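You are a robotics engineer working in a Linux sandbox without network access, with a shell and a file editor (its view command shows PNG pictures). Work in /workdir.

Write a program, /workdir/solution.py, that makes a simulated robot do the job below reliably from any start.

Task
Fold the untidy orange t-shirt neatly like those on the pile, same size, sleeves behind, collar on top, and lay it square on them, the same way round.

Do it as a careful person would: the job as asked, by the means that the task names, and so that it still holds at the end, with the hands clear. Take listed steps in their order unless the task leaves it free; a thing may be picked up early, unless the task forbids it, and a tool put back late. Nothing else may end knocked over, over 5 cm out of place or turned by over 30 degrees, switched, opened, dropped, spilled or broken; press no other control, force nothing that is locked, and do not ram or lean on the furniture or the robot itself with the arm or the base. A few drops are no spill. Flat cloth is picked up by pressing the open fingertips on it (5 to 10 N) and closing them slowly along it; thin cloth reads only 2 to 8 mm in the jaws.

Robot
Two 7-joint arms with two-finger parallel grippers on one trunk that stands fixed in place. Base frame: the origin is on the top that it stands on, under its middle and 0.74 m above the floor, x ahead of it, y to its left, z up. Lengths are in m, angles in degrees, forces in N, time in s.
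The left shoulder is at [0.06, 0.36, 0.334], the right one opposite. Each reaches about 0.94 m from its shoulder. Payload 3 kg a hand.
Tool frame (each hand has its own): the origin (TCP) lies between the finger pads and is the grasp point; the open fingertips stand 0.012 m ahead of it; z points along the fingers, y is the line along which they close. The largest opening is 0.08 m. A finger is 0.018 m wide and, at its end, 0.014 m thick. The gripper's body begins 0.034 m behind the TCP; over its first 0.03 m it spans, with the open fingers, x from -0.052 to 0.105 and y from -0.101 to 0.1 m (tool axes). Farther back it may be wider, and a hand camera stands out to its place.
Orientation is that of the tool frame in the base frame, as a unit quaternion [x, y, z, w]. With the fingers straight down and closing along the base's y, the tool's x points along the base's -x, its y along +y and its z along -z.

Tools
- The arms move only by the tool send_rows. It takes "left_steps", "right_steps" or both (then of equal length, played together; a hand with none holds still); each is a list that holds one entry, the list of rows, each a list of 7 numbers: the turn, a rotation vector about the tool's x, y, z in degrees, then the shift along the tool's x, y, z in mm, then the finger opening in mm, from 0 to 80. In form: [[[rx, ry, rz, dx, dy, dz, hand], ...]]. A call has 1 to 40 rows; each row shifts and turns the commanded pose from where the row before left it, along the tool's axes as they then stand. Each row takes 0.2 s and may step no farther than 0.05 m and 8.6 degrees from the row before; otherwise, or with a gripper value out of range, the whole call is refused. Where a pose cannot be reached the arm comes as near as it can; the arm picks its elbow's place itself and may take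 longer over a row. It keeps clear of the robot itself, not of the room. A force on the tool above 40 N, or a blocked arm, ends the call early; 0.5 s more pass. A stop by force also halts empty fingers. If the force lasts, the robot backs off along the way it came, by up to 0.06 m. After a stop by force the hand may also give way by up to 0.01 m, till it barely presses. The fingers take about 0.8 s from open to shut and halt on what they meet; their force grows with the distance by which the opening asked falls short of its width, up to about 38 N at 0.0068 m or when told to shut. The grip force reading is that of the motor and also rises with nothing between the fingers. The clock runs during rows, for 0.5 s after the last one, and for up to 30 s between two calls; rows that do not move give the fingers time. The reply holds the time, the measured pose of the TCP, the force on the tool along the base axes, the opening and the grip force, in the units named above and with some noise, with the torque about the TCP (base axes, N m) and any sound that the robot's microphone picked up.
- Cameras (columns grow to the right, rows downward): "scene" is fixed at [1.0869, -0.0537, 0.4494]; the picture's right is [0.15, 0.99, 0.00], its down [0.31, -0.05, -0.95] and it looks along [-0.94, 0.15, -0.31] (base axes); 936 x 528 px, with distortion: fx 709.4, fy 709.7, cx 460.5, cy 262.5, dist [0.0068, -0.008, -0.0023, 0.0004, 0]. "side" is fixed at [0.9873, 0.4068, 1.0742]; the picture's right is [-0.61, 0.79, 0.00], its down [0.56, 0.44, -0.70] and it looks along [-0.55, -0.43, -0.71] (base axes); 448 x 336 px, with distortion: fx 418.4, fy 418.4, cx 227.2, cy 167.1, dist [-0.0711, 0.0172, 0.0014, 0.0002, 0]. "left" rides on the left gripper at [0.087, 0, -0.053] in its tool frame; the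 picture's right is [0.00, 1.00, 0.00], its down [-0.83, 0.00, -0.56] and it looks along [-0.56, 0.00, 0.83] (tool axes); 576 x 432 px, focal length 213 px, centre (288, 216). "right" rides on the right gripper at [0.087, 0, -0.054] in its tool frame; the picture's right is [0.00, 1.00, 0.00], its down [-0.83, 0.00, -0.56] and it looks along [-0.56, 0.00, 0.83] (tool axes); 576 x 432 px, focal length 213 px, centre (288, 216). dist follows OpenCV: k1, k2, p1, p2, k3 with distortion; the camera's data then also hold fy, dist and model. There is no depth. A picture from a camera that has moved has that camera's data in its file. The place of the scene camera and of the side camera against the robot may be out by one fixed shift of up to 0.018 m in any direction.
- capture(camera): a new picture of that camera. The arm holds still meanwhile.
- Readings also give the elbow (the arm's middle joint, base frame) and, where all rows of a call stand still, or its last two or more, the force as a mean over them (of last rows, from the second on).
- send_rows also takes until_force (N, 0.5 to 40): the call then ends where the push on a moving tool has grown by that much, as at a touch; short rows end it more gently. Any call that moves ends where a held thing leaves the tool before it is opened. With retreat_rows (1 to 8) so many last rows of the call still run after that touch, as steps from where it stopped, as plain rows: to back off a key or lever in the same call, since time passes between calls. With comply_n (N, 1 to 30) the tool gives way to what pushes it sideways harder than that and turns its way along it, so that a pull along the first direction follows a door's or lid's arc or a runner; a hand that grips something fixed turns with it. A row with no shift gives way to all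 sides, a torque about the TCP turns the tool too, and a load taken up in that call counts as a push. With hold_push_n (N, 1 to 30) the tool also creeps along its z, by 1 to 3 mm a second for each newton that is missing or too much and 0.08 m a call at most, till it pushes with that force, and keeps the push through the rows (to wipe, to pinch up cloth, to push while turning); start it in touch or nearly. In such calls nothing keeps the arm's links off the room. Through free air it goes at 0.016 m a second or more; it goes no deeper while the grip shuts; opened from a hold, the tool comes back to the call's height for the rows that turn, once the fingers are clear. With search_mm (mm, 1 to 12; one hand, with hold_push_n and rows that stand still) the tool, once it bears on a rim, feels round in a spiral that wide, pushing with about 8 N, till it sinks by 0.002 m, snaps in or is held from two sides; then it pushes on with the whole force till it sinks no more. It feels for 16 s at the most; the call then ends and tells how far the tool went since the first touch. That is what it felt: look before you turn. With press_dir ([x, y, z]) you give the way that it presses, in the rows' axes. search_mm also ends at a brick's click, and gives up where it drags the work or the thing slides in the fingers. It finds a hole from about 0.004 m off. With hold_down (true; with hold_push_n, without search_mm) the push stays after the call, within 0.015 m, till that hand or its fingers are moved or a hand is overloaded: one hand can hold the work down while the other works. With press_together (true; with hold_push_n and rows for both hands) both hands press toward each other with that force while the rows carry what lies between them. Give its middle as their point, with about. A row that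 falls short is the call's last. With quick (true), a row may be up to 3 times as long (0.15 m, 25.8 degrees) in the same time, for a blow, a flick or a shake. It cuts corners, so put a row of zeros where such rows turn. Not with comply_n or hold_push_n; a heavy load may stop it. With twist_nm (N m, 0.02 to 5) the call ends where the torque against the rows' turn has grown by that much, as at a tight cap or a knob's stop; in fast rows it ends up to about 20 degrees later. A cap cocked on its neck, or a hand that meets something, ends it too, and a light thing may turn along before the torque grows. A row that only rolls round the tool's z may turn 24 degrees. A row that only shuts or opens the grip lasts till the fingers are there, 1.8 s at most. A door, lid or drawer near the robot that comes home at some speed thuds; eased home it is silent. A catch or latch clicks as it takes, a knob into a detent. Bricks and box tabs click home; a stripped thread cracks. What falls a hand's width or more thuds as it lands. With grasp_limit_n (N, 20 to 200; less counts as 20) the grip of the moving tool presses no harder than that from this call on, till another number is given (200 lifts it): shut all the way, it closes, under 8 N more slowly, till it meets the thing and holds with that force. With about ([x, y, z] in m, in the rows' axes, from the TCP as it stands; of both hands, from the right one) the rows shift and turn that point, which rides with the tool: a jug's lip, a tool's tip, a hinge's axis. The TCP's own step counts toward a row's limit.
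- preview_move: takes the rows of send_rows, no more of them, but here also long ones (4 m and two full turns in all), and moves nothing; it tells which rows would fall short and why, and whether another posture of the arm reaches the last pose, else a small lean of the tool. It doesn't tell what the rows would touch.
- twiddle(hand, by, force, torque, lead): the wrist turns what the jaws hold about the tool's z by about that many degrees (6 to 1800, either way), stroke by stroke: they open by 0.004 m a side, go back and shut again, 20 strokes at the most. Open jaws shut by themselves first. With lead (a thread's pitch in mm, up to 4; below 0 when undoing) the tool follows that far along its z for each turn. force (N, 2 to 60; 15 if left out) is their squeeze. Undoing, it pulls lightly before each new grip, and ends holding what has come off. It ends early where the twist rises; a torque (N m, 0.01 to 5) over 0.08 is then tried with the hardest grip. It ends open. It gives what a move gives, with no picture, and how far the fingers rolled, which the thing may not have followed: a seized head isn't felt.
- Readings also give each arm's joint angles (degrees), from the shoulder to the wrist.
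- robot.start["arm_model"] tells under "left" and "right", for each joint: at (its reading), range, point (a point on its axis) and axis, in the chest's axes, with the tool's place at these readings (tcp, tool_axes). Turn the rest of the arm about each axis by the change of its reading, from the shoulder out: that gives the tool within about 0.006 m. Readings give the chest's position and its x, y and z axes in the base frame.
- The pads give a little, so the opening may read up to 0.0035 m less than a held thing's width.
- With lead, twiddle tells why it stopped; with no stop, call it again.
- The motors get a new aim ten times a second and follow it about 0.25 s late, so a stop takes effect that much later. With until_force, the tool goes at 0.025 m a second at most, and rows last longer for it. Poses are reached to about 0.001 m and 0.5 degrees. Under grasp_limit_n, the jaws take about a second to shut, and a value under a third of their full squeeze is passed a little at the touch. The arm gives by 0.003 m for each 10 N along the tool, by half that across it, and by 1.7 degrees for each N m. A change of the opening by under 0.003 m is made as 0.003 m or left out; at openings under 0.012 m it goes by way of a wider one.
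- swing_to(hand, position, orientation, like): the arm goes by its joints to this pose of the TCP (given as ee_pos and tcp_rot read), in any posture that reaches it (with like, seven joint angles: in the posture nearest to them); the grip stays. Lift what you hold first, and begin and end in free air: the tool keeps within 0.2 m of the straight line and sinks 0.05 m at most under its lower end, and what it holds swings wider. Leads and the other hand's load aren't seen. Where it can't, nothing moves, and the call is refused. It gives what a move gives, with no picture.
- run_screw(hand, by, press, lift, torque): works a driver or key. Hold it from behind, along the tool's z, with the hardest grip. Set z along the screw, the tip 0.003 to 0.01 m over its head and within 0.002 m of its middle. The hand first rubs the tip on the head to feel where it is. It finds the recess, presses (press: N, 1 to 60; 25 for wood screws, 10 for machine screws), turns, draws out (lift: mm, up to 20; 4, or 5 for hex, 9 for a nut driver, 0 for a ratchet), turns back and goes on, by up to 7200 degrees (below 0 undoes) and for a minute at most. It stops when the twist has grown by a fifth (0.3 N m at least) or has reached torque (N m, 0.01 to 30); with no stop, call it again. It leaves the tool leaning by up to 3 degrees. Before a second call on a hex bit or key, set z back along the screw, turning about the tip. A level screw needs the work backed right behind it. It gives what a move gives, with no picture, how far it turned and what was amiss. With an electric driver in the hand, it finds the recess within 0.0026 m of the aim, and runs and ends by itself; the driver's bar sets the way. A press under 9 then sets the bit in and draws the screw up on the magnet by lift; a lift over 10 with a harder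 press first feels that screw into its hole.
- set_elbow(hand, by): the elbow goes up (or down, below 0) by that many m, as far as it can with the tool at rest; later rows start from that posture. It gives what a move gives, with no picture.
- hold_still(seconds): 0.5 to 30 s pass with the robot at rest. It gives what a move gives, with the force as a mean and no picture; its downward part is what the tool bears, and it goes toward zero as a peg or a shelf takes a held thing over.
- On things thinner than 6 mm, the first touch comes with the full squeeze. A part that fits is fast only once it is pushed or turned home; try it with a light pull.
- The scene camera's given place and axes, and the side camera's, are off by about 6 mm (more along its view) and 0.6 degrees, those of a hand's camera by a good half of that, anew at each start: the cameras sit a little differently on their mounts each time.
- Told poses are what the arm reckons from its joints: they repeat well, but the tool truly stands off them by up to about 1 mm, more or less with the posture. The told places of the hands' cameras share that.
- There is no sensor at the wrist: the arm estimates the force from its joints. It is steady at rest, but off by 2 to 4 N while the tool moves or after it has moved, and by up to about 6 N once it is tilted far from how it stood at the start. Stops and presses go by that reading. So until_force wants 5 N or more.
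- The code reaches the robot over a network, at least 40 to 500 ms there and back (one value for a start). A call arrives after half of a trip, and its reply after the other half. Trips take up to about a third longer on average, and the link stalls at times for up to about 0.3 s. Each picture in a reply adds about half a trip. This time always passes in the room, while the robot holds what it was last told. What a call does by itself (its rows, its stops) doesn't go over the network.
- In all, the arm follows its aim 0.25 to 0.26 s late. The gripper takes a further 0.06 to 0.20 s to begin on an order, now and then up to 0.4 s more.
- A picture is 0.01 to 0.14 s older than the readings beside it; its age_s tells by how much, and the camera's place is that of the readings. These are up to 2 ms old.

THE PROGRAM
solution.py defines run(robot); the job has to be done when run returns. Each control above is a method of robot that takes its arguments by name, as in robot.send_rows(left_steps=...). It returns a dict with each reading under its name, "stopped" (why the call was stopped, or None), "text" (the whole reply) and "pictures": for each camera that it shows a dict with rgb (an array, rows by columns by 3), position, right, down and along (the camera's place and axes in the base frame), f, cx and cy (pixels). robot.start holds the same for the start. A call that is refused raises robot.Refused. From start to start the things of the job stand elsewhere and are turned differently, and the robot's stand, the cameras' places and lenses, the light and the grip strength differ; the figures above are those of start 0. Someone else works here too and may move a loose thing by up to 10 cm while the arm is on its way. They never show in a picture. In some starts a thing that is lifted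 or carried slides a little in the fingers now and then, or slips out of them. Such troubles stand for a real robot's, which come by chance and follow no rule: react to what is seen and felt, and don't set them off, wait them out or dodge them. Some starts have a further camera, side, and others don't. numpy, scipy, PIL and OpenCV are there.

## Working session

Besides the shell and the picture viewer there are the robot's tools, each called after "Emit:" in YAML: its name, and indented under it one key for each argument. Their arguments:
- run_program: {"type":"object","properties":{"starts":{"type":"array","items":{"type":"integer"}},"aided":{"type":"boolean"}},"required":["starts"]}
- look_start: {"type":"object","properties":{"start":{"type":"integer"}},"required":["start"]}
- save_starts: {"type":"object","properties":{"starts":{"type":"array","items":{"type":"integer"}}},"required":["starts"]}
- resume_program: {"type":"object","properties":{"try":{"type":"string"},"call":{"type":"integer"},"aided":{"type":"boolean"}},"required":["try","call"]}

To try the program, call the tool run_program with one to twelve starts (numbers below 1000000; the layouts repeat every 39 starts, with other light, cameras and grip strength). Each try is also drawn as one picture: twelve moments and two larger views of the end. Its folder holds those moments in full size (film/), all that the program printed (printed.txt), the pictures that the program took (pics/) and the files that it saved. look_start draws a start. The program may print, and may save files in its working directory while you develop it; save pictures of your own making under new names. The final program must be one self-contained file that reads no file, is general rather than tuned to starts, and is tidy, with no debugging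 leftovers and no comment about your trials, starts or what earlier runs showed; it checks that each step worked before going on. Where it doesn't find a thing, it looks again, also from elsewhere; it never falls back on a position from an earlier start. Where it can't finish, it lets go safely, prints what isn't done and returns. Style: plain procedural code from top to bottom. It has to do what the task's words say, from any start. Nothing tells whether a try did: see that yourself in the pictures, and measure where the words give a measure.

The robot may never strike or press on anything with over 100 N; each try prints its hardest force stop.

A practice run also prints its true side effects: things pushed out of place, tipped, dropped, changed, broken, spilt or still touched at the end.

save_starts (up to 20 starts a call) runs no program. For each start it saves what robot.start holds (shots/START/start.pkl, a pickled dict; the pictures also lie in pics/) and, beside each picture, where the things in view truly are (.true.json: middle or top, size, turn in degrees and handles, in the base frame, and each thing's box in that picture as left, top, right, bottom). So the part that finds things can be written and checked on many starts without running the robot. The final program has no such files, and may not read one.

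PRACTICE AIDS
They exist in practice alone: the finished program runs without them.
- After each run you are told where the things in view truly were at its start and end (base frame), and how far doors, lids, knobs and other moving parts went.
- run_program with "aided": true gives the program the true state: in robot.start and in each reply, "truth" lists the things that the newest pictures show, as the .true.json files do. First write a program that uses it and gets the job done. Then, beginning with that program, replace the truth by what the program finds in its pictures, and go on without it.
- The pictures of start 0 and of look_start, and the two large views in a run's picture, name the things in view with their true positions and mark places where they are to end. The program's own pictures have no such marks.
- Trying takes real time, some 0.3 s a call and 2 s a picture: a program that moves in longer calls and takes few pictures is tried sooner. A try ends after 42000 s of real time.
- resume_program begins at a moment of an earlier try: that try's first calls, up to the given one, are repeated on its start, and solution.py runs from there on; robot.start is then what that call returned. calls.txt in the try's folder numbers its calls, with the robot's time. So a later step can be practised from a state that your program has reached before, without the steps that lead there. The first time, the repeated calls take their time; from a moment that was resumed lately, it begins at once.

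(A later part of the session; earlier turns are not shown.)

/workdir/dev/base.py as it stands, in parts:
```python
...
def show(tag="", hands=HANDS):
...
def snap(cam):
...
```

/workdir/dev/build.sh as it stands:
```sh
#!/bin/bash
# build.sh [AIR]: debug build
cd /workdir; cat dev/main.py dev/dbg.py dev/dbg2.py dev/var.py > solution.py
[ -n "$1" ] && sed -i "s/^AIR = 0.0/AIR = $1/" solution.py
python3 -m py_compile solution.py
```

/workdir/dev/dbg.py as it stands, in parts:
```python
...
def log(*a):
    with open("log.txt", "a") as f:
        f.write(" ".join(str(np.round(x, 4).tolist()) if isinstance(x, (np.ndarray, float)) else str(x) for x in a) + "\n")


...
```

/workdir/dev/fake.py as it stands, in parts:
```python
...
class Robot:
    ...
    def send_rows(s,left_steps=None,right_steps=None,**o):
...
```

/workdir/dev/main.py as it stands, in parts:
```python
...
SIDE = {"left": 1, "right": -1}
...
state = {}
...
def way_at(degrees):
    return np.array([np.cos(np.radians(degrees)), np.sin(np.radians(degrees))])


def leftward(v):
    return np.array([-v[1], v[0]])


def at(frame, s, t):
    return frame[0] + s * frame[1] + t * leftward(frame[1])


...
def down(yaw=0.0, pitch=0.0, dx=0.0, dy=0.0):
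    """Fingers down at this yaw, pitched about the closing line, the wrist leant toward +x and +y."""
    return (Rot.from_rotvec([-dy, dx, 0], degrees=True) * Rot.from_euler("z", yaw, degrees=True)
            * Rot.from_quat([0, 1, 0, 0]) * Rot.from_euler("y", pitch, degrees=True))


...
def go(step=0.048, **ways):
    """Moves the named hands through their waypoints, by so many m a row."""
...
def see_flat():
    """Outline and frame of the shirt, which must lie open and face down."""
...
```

View /workdir/start0/pics/000_side.png

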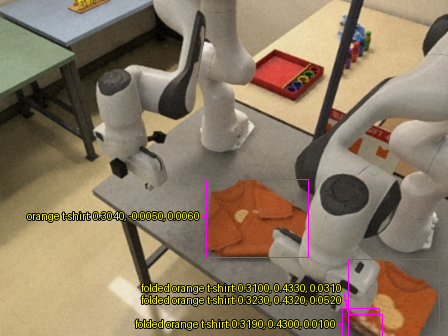

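View /workdir/v/a.png

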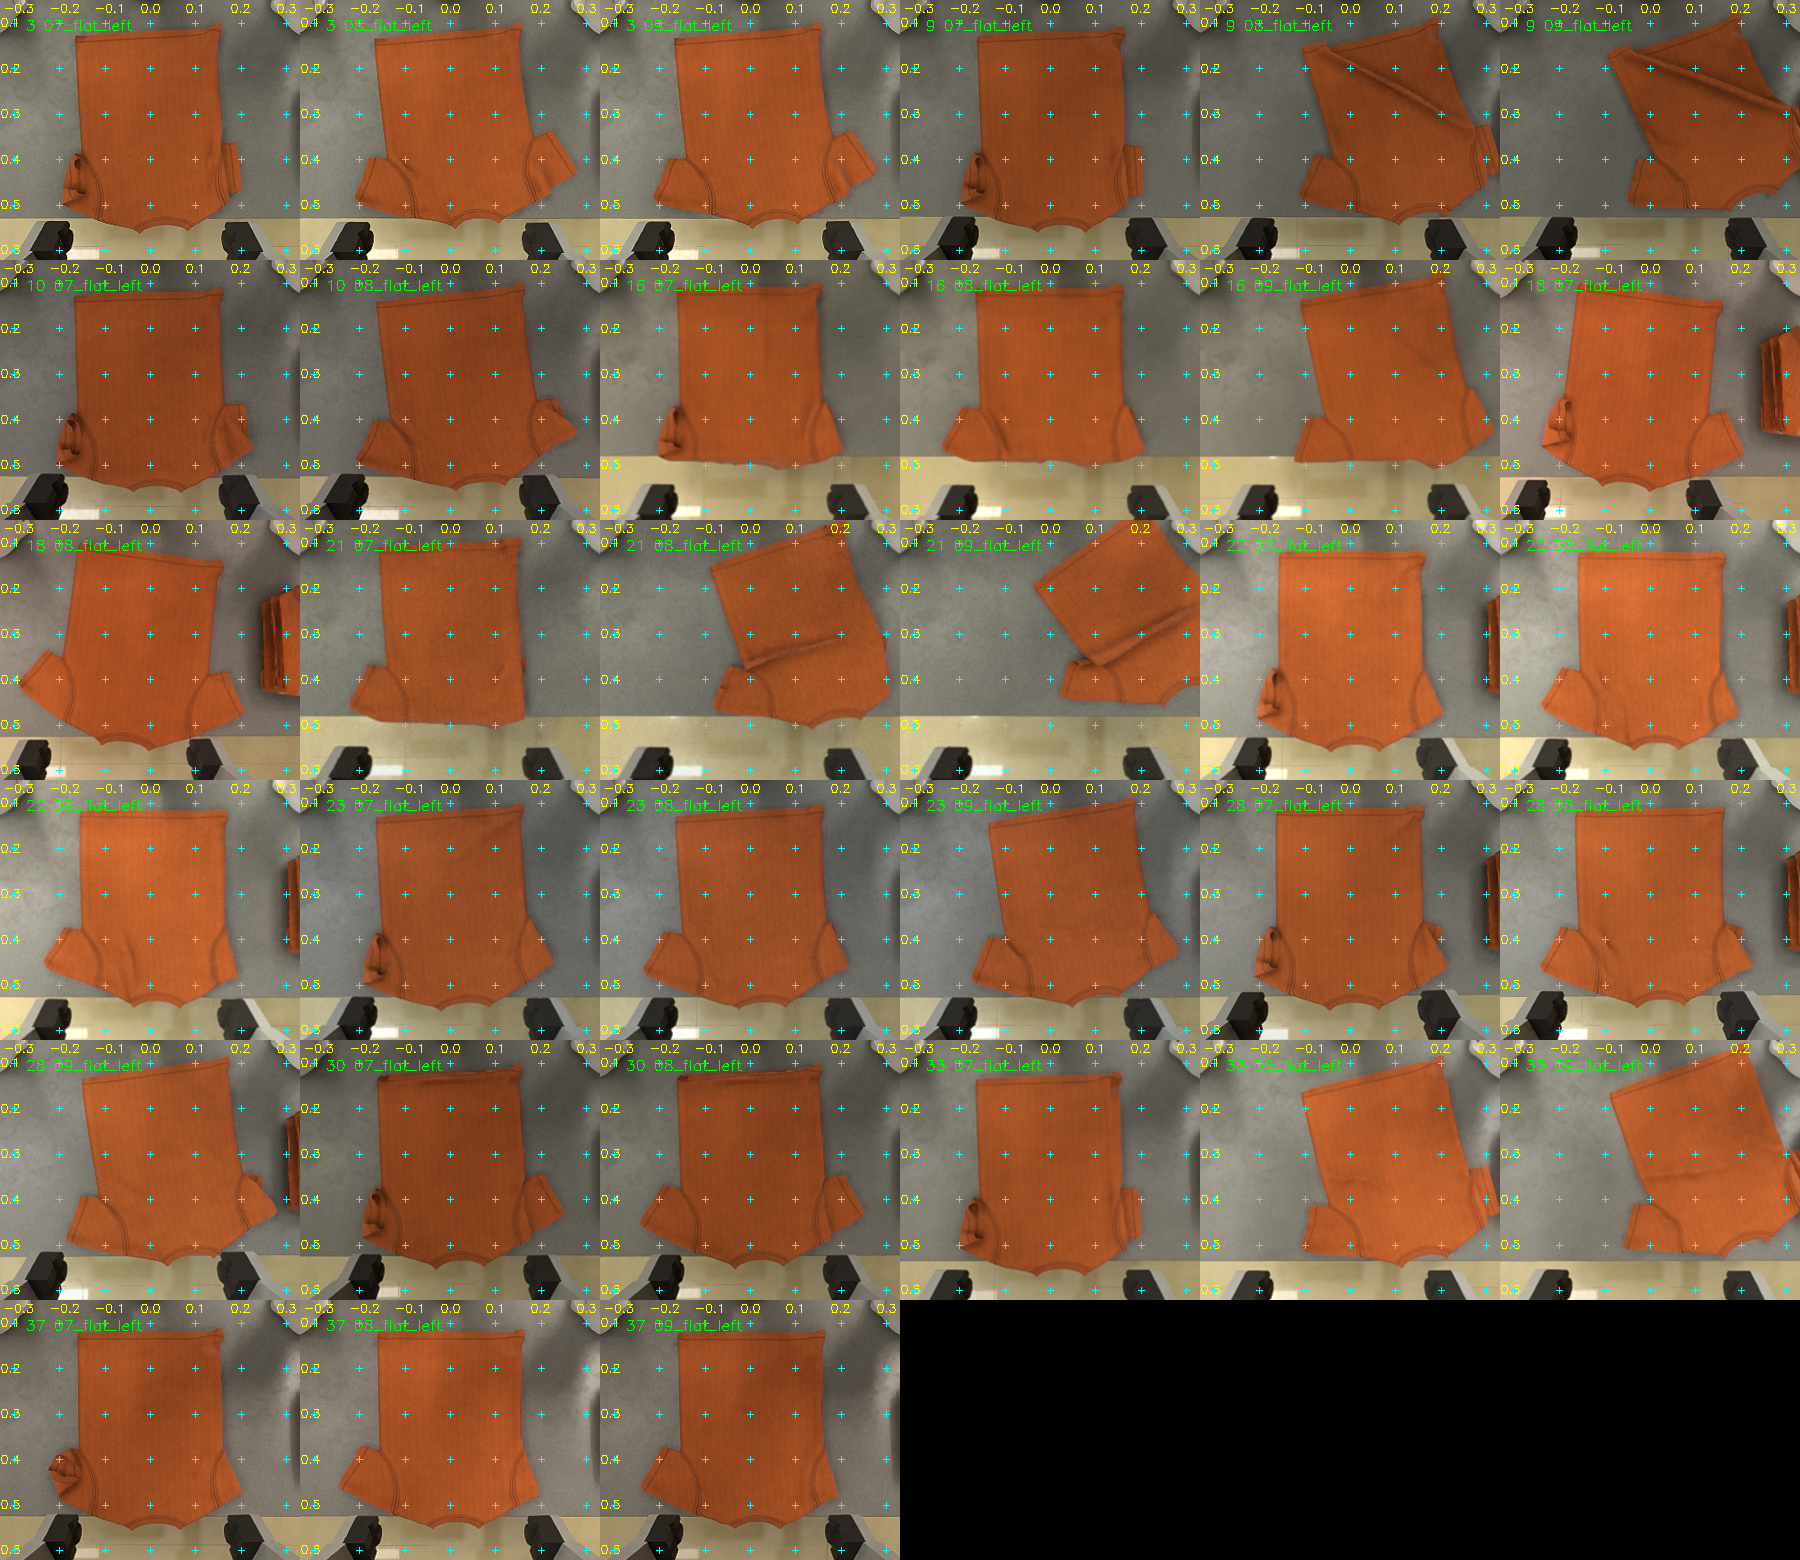

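```bash
cd /workdir; python3 dev/s.py 023 30,22,3 's05_untidy' 3 600 0.05 0.55 -0.3 0.3 0.008; cp v/a.png v/b.png; grep -m3 truth runs/023_start30/log.txt | cut -c1-900; cat runs/023_start30/calls.txt | head -60
```

```text
3
    truth {'centre': [0.326, 0.023, 0.006], 'top_z': 0.021, 'own_corners': [[0.301, -0.034, 0.013], [0.265, 0.286, 0.013], [0.304, 0.004, 0.017], [0.406, 0.005, 0.021]], 'lies_open': 0.6, 'neck': [0.264, -0.154, 0.002]}
    truth {'centre': [0.341, 0.006, 0.003], 'top_z': 0.028, 'own_corners': [[0.136, -0.149, 0.02], [0.113, 0.151, 0.011], [0.443, 0.241, 0.006], [0.469, -0.168, 0.025]], 'lies_open': 0.96, 'neck': [0.539, 0.017, 0.001]}
    truth {'centre': [0.341, 0.004, 0.003], 'top_z': 0.02, 'own_corners': [[0.136, -0.15, 0.02], [0.113, 0.151, 0.011], [0.443, 0.241, 0.006], [0.462, -0.239, 0.008]], 'lies_open': 0.98, 'neck': [0.537, 0.015, 0.001]}
1 1.9 s send_rows
2 2.0 s capture
3 4.5 s send_rows
4 4.6 s capture
5 7.2 s send_rows
6 7.3 s capture
7 10.2 s send_rows
8 10.2 s capture
9 13.3 s send_rows
10 13.4 s capture
11 15.7 s swing_to
12 18.1 s swing_to
13 18.2 s preview_move
14 20.4 s send_rows
15 20.4 s capture
16 21.7 s send_rows
17 23.2 s send_rows
18 25.8 s send_rows
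19 34.4 s send_rows
20 37.1 s send_rows
21 39.5 s send_rows
22 42.5 s send_rows
23 42.6 s capture
24 46.1 s send_rows
25 47.5 s send_rows
26 50.5 s send_rows
27 51.5 s send_rows
28 54.5 s send_rows
29 54.6 s capture
30 58.9 s send_rows
31 59.0 s preview_move
32 62.1 s send_rows
33 62.2 s capture
34 63.3 s send_rows
35 64.7 s send_rows
36 66.8 s send_rows
37 69.8 s send_rows
38 72.0 s send_rows
39 75.1 s send_rows
40 78.5 s send_rows
41 78.6 s capture
42 82.3 s send_rows
43 82.4 s preview_move
44 84.9 s send_rows
45 85.0 s capture
46 86.1 s send_rows
47 87.7 s send_rows
48 94.5 s send_rows
49 97.5 s send_rows
50 99.5 s send_rows
51 102.0 s send_rows
52 105.6 s send_rows
53 105.7 s capture
54 108.5 s swing_to
55 110.5 s swing_to
56 110.5 s preview_move
57 111.9 s send_rows
58 112.0 s capture
59 113.3 s send_rows
60 114.7 s send_rows
```

View /workdir/v/b.png

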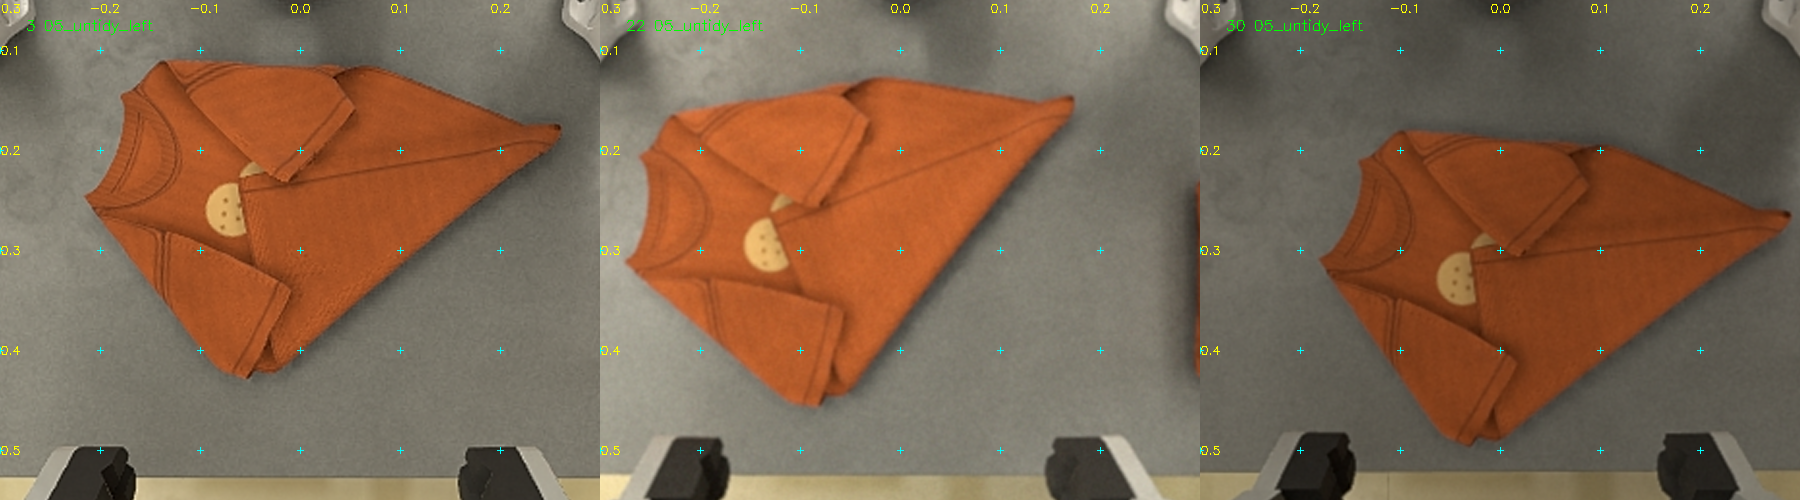

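View /workdir/runs/023_start30/film.png

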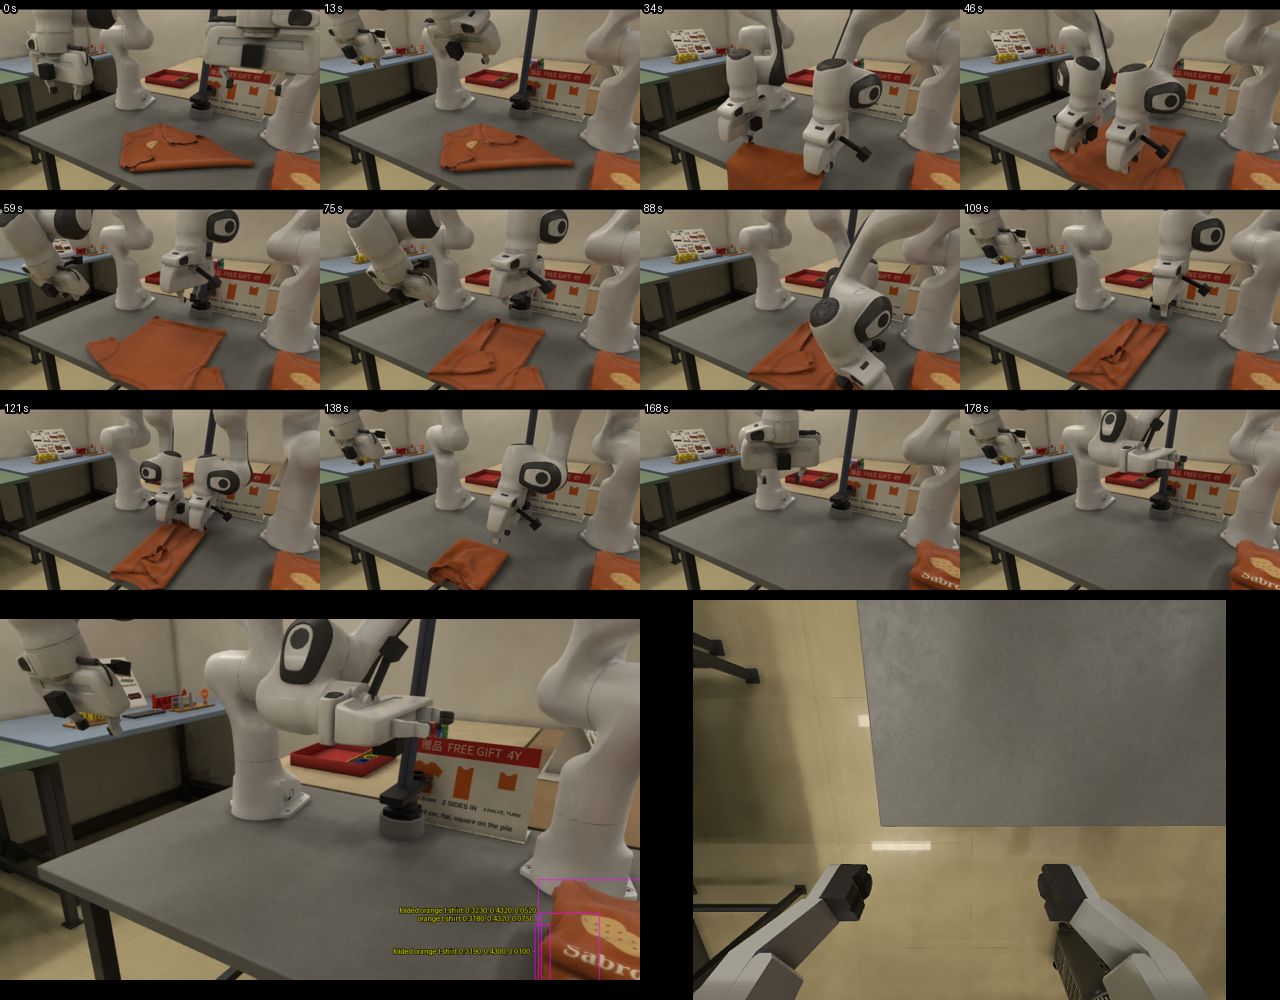

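```bash
cd /workdir; sed -n '/^def spread/,/^def see_flat/p' keep/main_013.py; grep -n "BASE\|VARIANTS" -A3 keep/sol_013.py | tail -12 | cut -c1-400; for r in 013 016 023; do for d in $(ls -d runs/${r}_* | sort -V); do echo -n "$d "; grep -A2 "^# laid" $d/log.txt | tail -2 | sed 's/.* w //' | cut -c1-7 | tr '\n' ' '; grep truth $d/log.txt | sed -n 2p | sed "s/.*own_corners': //" | cut -c1-110; done; done
```

```text
def spread():
    """Hangs the shirt by the corners of its hem and draws it face down over the table's edge."""
    state["tag"] = "untidy"  # DBG
    for attempt in range(4):
        hem = hem_of_untidy(see_shirt(0.008, 0.36)[0])
        corner, tip = at(hem, BODY - 0.019, -0.005), at(hem, 0.008, -0.004)
        check_hem(corner, tip)  # DBG
        a = heading(leftward(hem[1]))
        yaw = a - 90 + np.clip(heading(tip - shoulder("left")[:2]) - (a - 90), 0, 20)
        tilt = next((t for t in range(60) if room("left", np.array([*tip, 0.016]), down(yaw, t)) >= ROOM), 60)
        go(right=[([0.42, -0.20, 0.22], down(a + 60), 34)], left=[([0.40, 0.25, 0.22], down(yaw * 0.7, tilt * 0.5), 40)])
        choices = [{"right": tips(corner, 0.002, down(a + 90, -back), 34), "left": tips(tip, 0.0018, down(yaw + turn, tilt + more), 40)}
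                   for more, turn, back in ((0, 0, 0), (6, 0, 0), (12, 0, 0), (6, 15, 0), (12, 15, 0), (18, 15, 0),
                                            (18, 25, 0), (18, 15, 8), (24, 25, 8))]
        if pinch(choices, attempt < 3):
            break
    else:
        raise Trouble("the hem could not be pinched")
    half, edge = np.linalg.norm(tip - corner) / 2, state["edge"]
    near = 0.145 if edge > 0.5 else V["narrow"]
    lane = np.array([near, 0]), unit([0.44 - near, state["lane"]])
    path = [(0.37, 0.28, 0, 0), (0.40, 0.50, 0, 0), (edge + 0.055, 0.50, 0, 0), (edge + 0.065, 0.11, 0, 0),
            (edge - 0.015, 0.06, 0, 0), (0.27, 0.04, 5, 0), (near + 0.015, 0.03, 18, 10), (near, 0.024, 20, 11)]
    path = [(x, z + AIR, dx, dy) for x, z, dx, dy in path]  # DBG
    ways = {}
    for h, grip in (("right", corner), ("left", tip)):
        ways[h] = [([*(grip + 0.02 * leftward(hem[1])), 0.06], None, 0)]
        ways[h] += [([*at(lane, (x - near) / lane[1][0], SIDE[h] * half), z],
                     down(heading(lane[1]) - 90 * SIDE[h], 0, dx, -SIDE[h] * dy), 0) for x, z, dx, dy in path]
    go(step=[0.02, 0.035, 0.03, 0.03, 0.048, 0.035, 0.035, 0.03, 0.01], **ways)
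    show("laid")  # DBG
    tipped = Rot.from_rotvec([0, 8, 0], degrees=True)
    go(step=0.02, **{h: [(None, None, 30), (p + [-0.005, 0, 0.03], tipped * r, None), (p + [0.05, 0, 0.07], None, None)]
                     for h, (p, r, _) in state["aim"].items()})


def see_flat():
706-    log(k, V)
707-
708-
--
750:BASE = dict(narrow=0.145, stroke=[(0.006, 0.003, 50), (0.004, 0.002, 50)], side=(0.008, 36, 0.0012, 0.8, 0), hem_s=0.04, bend=(0.004, 0.004), less=-0.002,
751-            halve=(0.012, 40, 0.002, 0.02), crease=0.034, last=(0.02, 60, 0.004, -6), lay=(45, 0.21, 0.204, 0.005, 0.044))
752-B = [(0.004, 0.002, 50), (0.004, 0.002, 50)]
753-C = [(0.008, 0.004, 50), (0.006, 0.002, 50)]
--
755:VARIANTS = {0: {}, 1: dict(stroke=B, last=(0.015, 45, 0.004, -7)), 2: dict(stroke=C, side=(0.006, 30, 0.001, 0.8, 0)), 4: dict(stroke=D, last=(0.018, 55, 0.006, 0)),
756-    13: dict(side=(0.008, 36, 0.0012, 0.9, 0), last=(0.022, 70, 0.004, -5)), 16: dict(narrow=0.145), 18: dict(stroke=C), 21: dict(narrow=0.125),
757-    22: dict(stroke=B, side=(0.006, 30, 0.001, 0.8, 0), last=(0.015, 45, 0.004, -7)), 27: dict(stroke=D, side=(0.008, 36, 0.0012, 0.7, 0)), 35: dict(stroke=C, last=(0.018, 55, 0.006, 0)), 38: dict(stroke=B)}
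runs/013_start0 0.0026  0.0035  [[0.126, -0.163, 0.01], [0.116, 0.152, 0.011], [0.455, 0.236, 0.006], [0.471, -0.179, 0.027]], 'lies_open': 0.
runs/013_start1 0.0026  0.0033  [[0.125, -0.166, 0.008], [0.118, 0.15, 0.01], [0.453, 0.231, 0.009], [0.457, -0.248, 0.011]], 'lies_open': 1.0
runs/013_start2 0.003 2 0.0035  [[0.127, -0.16, 0.01], [0.109, 0.156, 0.007], [0.441, 0.205, 0.021], [0.473, -0.167, 0.024]], 'lies_open': 0.9
runs/013_start4 0.0031  0.0035  [[0.126, -0.162, 0.01], [0.116, 0.151, 0.01], [0.476, 0.165, 0.001], [0.472, -0.176, 0.024]], 'lies_open': 0.9
runs/013_start13 0.003 2 0.0033  [[0.125, -0.164, 0.007], [0.106, 0.154, 0.007], [0.455, 0.163, 0.017], [0.476, -0.165, 0.022]], 'lies_open': 0
runs/013_start16 0.0029  0.0036  [[0.127, -0.16, 0.011], [0.121, 0.15, 0.007], [0.374, -0.089, 0.004], [0.24, -0.134, 0.036]], 'lies_open': 0.3
runs/013_start18 0.0029  0.0042  [[0.096, -0.158, 0.01], [0.138, 0.154, 0.009], [0.476, 0.196, 0.007], [0.436, -0.199, 0.025]], 'lies_open': 0.
runs/013_start21 runs/013_start22 0.0028  0.0042  [[0.123, -0.162, 0.008], [0.124, 0.149, 0.021], [0.458, 0.178, 0.02], [0.467, -0.149, 0.025]], 'lies_open': 0.
runs/013_start27 0.0026  0.0033  [[0.118, -0.159, 0.004], [0.125, 0.155, 0.008], [0.459, 0.167, 0.022], [0.468, -0.185, 0.015]], 'lies_open': 0
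runs/013_start35 0.003 2 0.0037  [[0.121, -0.161, 0.007], [0.123, 0.152, 0.012], [0.479, 0.187, 0.004], [0.47, -0.177, 0.026]], 'lies_open': 0.
runs/013_start38 0.0029  0.0027  [[0.12, -0.16, 0.003], [0.127, 0.155, 0.01], [0.453, 0.17, 0.021], [0.462, -0.16, 0.022]], 'lies_open': 0.93, 
runs/016_start3 0.0028  0.0035  [[0.115, -0.16, 0.011], [0.123, 0.156, 0.007], [0.45, 0.197, 0.026], [0.466, -0.18, 0.022]], 'lies_open': 0.94
runs/016_start9 0.0028  0.0058  [[0.12, -0.159, 0.017], [0.117, 0.147, 0.01], [0.134, -0.116, 0.001], [0.374, -0.219, 0.011]], 'lies_open': 0.
runs/016_start10 0.0029  0.0039  [[0.131, -0.161, 0.019], [0.127, 0.15, 0.019], [0.123, -0.134, 0.003], [0.356, -0.222, 0.007]], 'lies_open': 0
runs/016_start16 0.003 3 0.0033  [[0.106, -0.156, 0.008], [0.103, 0.154, 0.01], [0.435, 0.229, 0.008], [0.447, -0.173, 0.026]], 'lies_open': 0.
runs/016_start18 0.0029  0.0032  [[0.081, -0.152, 0.011], [0.15, 0.156, 0.01], [0.477, 0.145, 0.025], [0.431, -0.194, 0.013]], 'lies_open': 0.9
runs/016_start21 0.003 2 0.0062  [[0.102, -0.157, 0.013], [0.104, 0.149, 0.009], [0.341, -0.105, 0.005], [0.367, -0.165, 0.006]], 'lies_open': 
runs/016_start22 0.0029  0.0042  [[0.112, -0.157, 0.021], [0.133, 0.152, 0.018], [0.343, -0.119, 0.005], [0.364, -0.206, 0.011]], 'lies_open': 
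runs/016_start23 0.0029  0.0047  [[0.125, -0.162, 0.021], [0.127, 0.149, 0.024], [0.349, -0.098, 0.007], [0.382, -0.184, 0.01]], 'lies_open': 0
runs/016_start28 0.0029  0.0047  [[0.111, -0.158, 0.02], [0.137, 0.152, 0.023], [0.342, -0.123, 0.005], [0.359, -0.22, 0.007]], 'lies_open': 0.
runs/016_start30 0.0027  0.0049  [[0.122, -0.161, 0.014], [0.117, 0.148, 0.011], [0.363, -0.091, 0.004], [0.382, -0.155, 0.012]], 'lies_open': 
runs/016_start33 0.0027  0.004 3 [[0.125, -0.16, 0.009], [0.123, 0.15, 0.009], [0.368, -0.095, 0.004], [0.38, -0.14, 0.019]], 'lies_open': 0.4,
runs/016_start37 0.0028  0.0036  [[0.123, -0.16, 0.009], [0.123, 0.151, 0.016], [0.301, -0.093, 0.024], [0.324, -0.211, 0.001]], 'lies_open': 0
runs/023_start3 0.0028  0.0018  [[0.135, -0.158, 0.012], [0.113, 0.154, 0.007], [0.471, 0.189, 0.006], [0.478, -0.157, 0.027]], 'lies_open': 0
runs/023_start9 0.0028  0.0028  [[0.134, -0.159, 0.003], [0.126, 0.15, 0.013], [0.481, 0.19, 0.005], [0.48, -0.161, 0.026]], 'lies_open': 0.92
runs/023_start10 0.0029  0.0026  [[0.137, -0.161, 0.009], [0.12, 0.154, 0.009], [0.462, 0.22, 0.015], [0.482, -0.168, 0.026]], 'lies_open': 0.9
runs/023_start16 0.0028  0.0026  [[0.117, -0.154, 0.012], [0.113, 0.158, 0.006], [0.47, 0.15, 0.001], [0.463, -0.165, 0.023]], 'lies_open': 0.8
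runs/023_start18 0.0029  0.0027  [[0.096, -0.155, 0.005], [0.146, 0.155, 0.011], [0.483, 0.198, 0.005], [0.44, -0.193, 0.024]], 'lies_open': 0.
runs/023_start21 0.003 2 0.0026  [[0.112, -0.151, 0.004], [0.102, 0.145, 0.013], [0.455, 0.13, 0.003], [0.463, -0.211, 0.007]], 'lies_open': 0.
runs/023_start22 0.0029  0.0028  [[0.121, -0.157, 0.003], [0.124, 0.156, 0.009], [0.484, 0.141, 0.003], [0.469, -0.174, 0.026]], 'lies_open': 0
runs/023_start23 0.0029  0.0022  [[0.133, -0.16, 0.003], [0.113, 0.152, 0.014], [0.464, 0.183, 0.001], [0.483, -0.158, 0.024]], 'lies_open': 0.
runs/023_start28 0.0029  0.0022  [[0.121, -0.157, 0.003], [0.122, 0.158, 0.008], [0.473, 0.18, 0.001], [0.469, -0.177, 0.024]], 'lies_open': 0.
runs/023_start30 0.0027  0.0019  [[0.136, -0.149, 0.02], [0.113, 0.151, 0.011], [0.443, 0.241, 0.006], [0.469, -0.168, 0.025]], 'lies_open': 0.
runs/023_start33 0.0027  0.0025  [[0.133, -0.157, 0.002], [0.122, 0.154, 0.009], [0.478, 0.19, 0.007], [0.481, -0.16, 0.025]], 'lies_open': 0.9
runs/023_start37 0.0026  0.0026  [[0.129, -0.154, 0.015], [0.12, 0.157, 0.008], [0.485, 0.142, 0.003], [0.446, -0.189, 0.028]], 'lies_open': 0.
```

```bash
cd /workdir; python3 dev/s.py 013 - 's0[78]_flat_' 6 300 0.05 0.62 -0.33 0.33 0.003; ls runs/013_start0 | head -30 | tr '\n' ' '
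```

```text
20
calls.txt film.png log.txt printed.txt s01_survey_left.json s01_survey_left.png s02_survey_left.json s02_survey_left.png s03_survey_left.json s03_survey_left.png s04_survey_left.json s04_survey_left.png s05_untidy_left.json s05_untidy_left.png s06_untidy_left.json s06_untidy_left.png s07_flat_left.json s07_flat_left.png s08_flat_left.json s08_flat_left.png s09_sideright_left.json s09_sideright_left.png s10_foldedright_left.json s10_foldedright_left.png s11_sideleft_left.json s11_sideleft_left.png s12_foldedleft_left.json s12_foldedleft_left.png s13_halve_left.json s13_halve_left.png 
```

View /workdir/v/a.png

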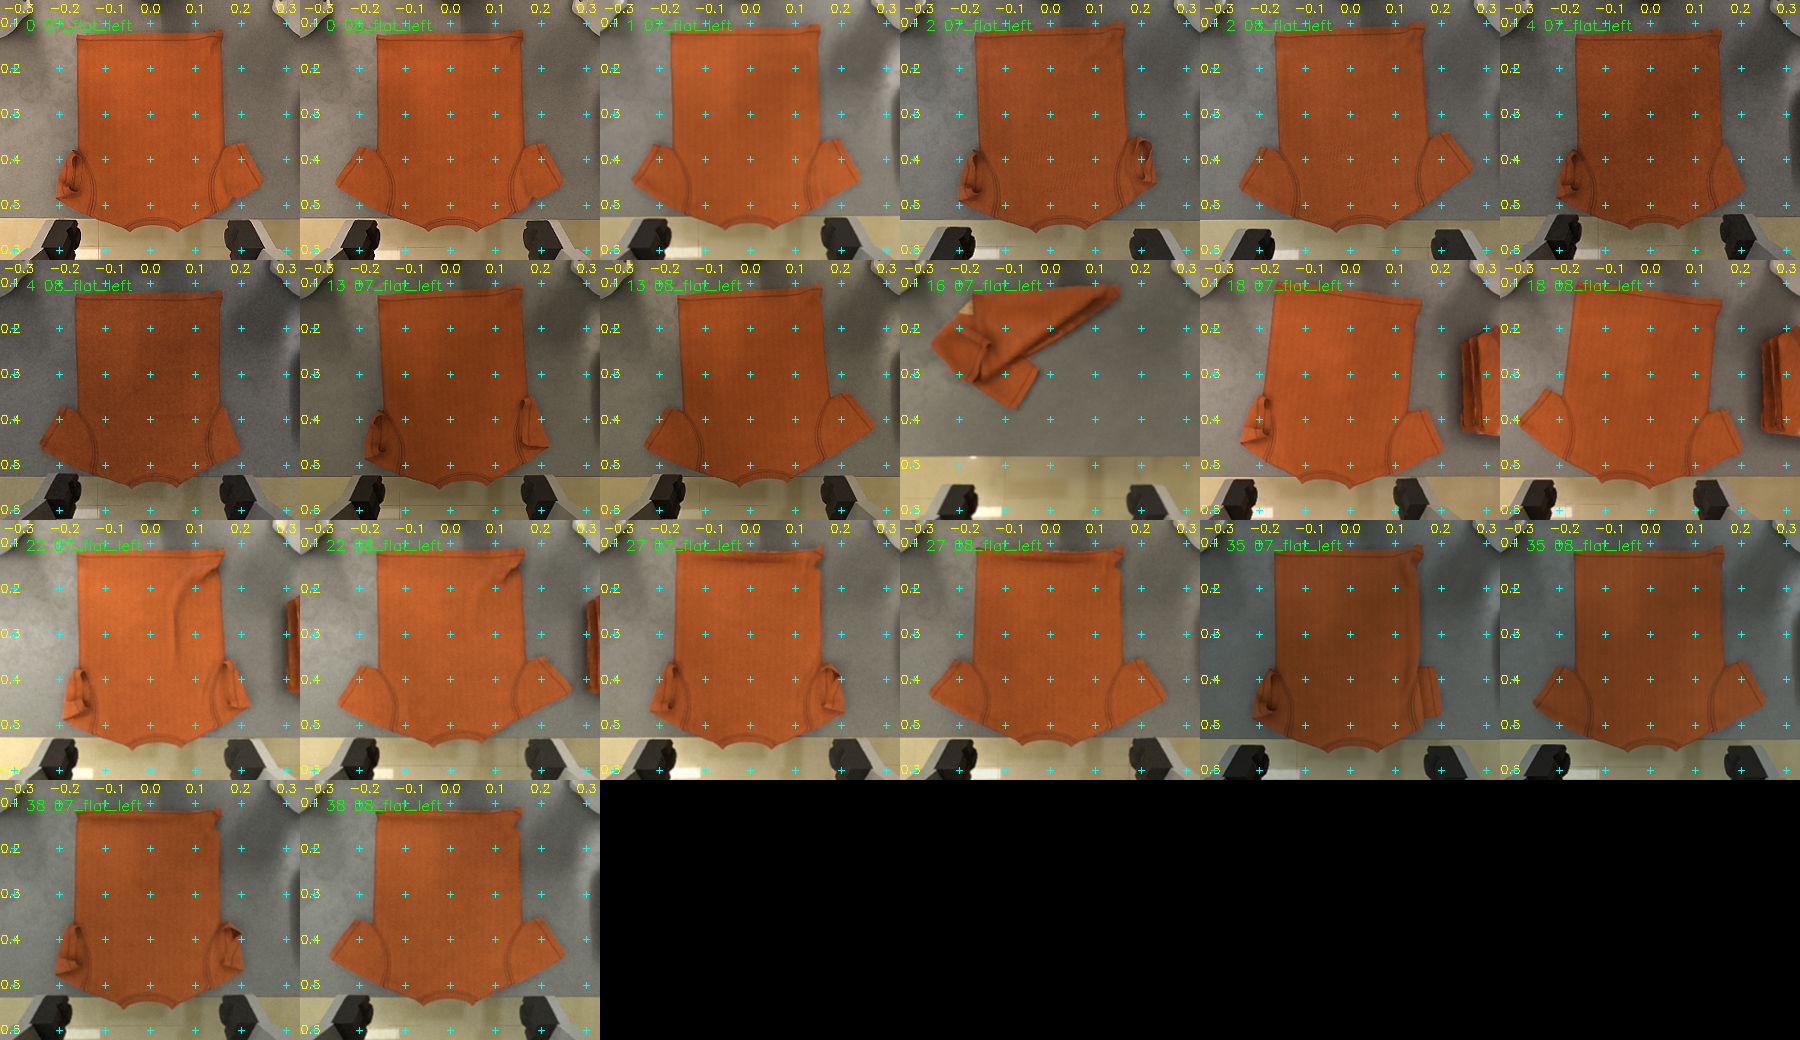

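```bash
cd /workdir; cp dev/main.py keep/main_023.py; cp dev/var.py keep/var_023.py
python3 - <<'E'
s=open('dev/main.py').read()
s=s.replace("""    half, edge = np.linalg.norm(tip - corner) / 2, state["edge"]
""","""    if V.get("path"): return hangtest(hem, corner, tip)  # DBG
    half, edge = np.linalg.norm(tip - corner) / 2, state["edge"]
""")
open('dev/main.py','w').write(s)
E
cat >> dev/dbg2.py <<'E'


def flick(moves):
    steps = {h + "_steps": [[[0.0, 0.0, 0.0, *map(float, 1000 * state["aim"][h][1].inv().apply(m)), 0.0] for m in moves]] for h in SIDE}
    state["reply"] = state["robot"].send_rows(quick=True, **steps)
    show("flick")


def hangtest(hem, corner, tip):
    half, edge = np.linalg.norm(tip - corner) / 2, state["edge"]
    log("hang half", half)
    ways = {h: [([*(g + 0.02 * leftward(hem[1])), 0.06], None, 0)] for h, g in (("right", corner), ("left", tip))}
    step = [0.02]
    def flush():
        if step: go(step=list(step), **ways)
        step.clear(); [w.clear() for w in ways.values()]
    for w in V["path"]:
        if isinstance(w, str):
            flush(); show(w); snap("scene", w)
            if w.endswith("L"): snap("left", w)
        elif isinstance(w, list):
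            flush(); flick(w)
        else:
            x, y, z, st = w[:4]; o = w[4] if len(w) > 4 else {}
            if x < -0.5: x += 1 + edge
            fr = np.array([x, y]), way_at(o.get("a", 0))
            for h in SIDE:
                ways[h].append(([*at(fr, 0, SIDE[h] * (half + o.get("half", 0))), z + AIR + SIDE[h] * o.get("dz", 0)],
                                down(o.get("a", 0) - SIDE[h] * (90 + o.get("curl", 0)), 0, o.get("dx", 0), -SIDE[h] * o.get("dy", 0)), 0))
            step.append(st)
    flush(); show("laid")
    tipped = Rot.from_rotvec([0, 8, 0], degrees=True)
    go(step=0.02, **{h: [(None, None, 30), (p + [-0.005, 0, 0.03], tipped * r, None), (p + [0.05, 0, 0.07], None, None)]
                     for h, (p, r, _) in state["aim"].items()})
    state["tag"] = "flat"
    see_flat()
E
cat > dev/var.py <<'E'

AIR = 0.0
V = {}
BASE = dict(narrow=0.135, h1=(35, 27, 0.0045), stroke=[(0.006, 0.003, 50), (0.004, 0.002, 50)], side=(0.008, 36, 0.0012, 0.8, 0), turn=(0, 30), hem_s=0.04, bend=(0.012, 0.002), away=0.0, less=-0.002,
            halve=(0.008, 36, 0.002, 0.02, 1), crease=0.036, away2=0.02, last=(0.011, 38, 0.002, -10, 1), half=0.068, taut=0.002, pitch=(-5, -7, -8, -32), lay=(50, 0.222, 0.204, 0.017, 0.04, 30), open=36, only=["spread"])
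E_ = -1
END = [(0.16, 0, 0.03, 0.03, dict(dx=18, dy=10)), (0.145, 0, 0.024, 0.01, dict(dx=20, dy=11))]
def UP(y=0, **o): return [(0.37, 0, 0.28, 0.035), "up", (0.40, 0, 0.50, 0.03, o), (E_ + 0.055, y, 0.50, 0.03, o), "hangL"]
def LOW(y=0, y2=0, **o): return [(E_ + 0.065, y, 0.11, 0.048, o), (E_ - 0.015, y, 0.06, 0.035, o), (0.27, y2, 0.04, 0.035, dict(o, dx=5))] + END
def arc(L, phi, y, st=0.03, **o): return (E_ - L * np.cos(np.radians(phi)), y, L * np.sin(np.radians(phi)), st, o)
VARIANTS = {
    0: UP() + [(E_ + 0.065, 0, 0.11, 0.048), (E_ - 0.015, 0, 0.06, 0.035), (0.34, 0, 0.046, 0.035, dict(dx=3)), "a", (0.27, 0, 0.04, 0.035, dict(dx=5)), "b", (0.22, 0, 0.035, 0.03, dict(dx=10, dy=4)), "c"] + END,
    1: UP(0.2) + [(E_ + 0.055, 0.2, 0.22, 0.04), arc(0.22, 75, 0.2), "a", arc(0.30, 55, 0.1), "bL", arc(0.35, 35, 0.0), "c", arc(0.365, 15, 0, dx=12, dy=6)] + END,
    3: UP(0.1) + [(E_ + 0.055, 0.1, 0.22, 0.04), arc(0.22, 75, 0.1), arc(0.30, 55, 0.05), "bL", arc(0.35, 35, 0.0), arc(0.365, 15, 0, dx=12, dy=6)] + END,
    4: UP(0.2) + [(E_ + 0.055, 0.2, 0.33, 0.04), arc(0.32, 58, 0.2), "aL", arc(0.32, 58, -0.02), "bL", arc(0.34, 35, 0.0), arc(0.36, 15, 0, dx=12, dy=6)] + END,
    6: UP(0.1) + LOW(0.1, 0.06),
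    8: UP(half=-0.025) + LOW(half=-0.005),
    10: UP(curl=40) + LOW(curl=20),
    15: UP() + [[[0, 0, 0.1], [0, 0, -0.14], [0, 0, 0.14], [0, 0, -0.14], [0, 0, 0.14], [0, 0, -0.1], [0, 0, 0], [0, 0, 0], [0, 0, 0]], "afterL"] + LOW(),
    19: UP() + [[[0.12, 0, 0], [0, 0, 0], [-0.14, 0, 0], [0.02, 0, 0], [0, 0, 0], [0, 0, 0], [0, 0, 0], [0, 0, 0]], "afterL"] + LOW(),
    27: UP(dz=-0.012) + LOW(dz=-0.012),
    29: UP() + [[[0, 0.1, 0], [0, 0, 0], [0, -0.14, 0], [0, 0.04, 0], [0, 0, 0], [0, 0, 0], [0, 0, 0], [0, 0, 0]], "afterL"] + LOW(),
    30: UP() + [(E_ + 0.055, 0, 0.33, 0.04), arc(0.32, 58, 0), "aL", arc(0.34, 35, 0.0), arc(0.36, 15, 0, dx=12, dy=6)] + END,
}
VARIANTS = {k: dict(path=p) for k, p in VARIANTS.items()}
E
dev/build.sh
```

```text
(no output)
```

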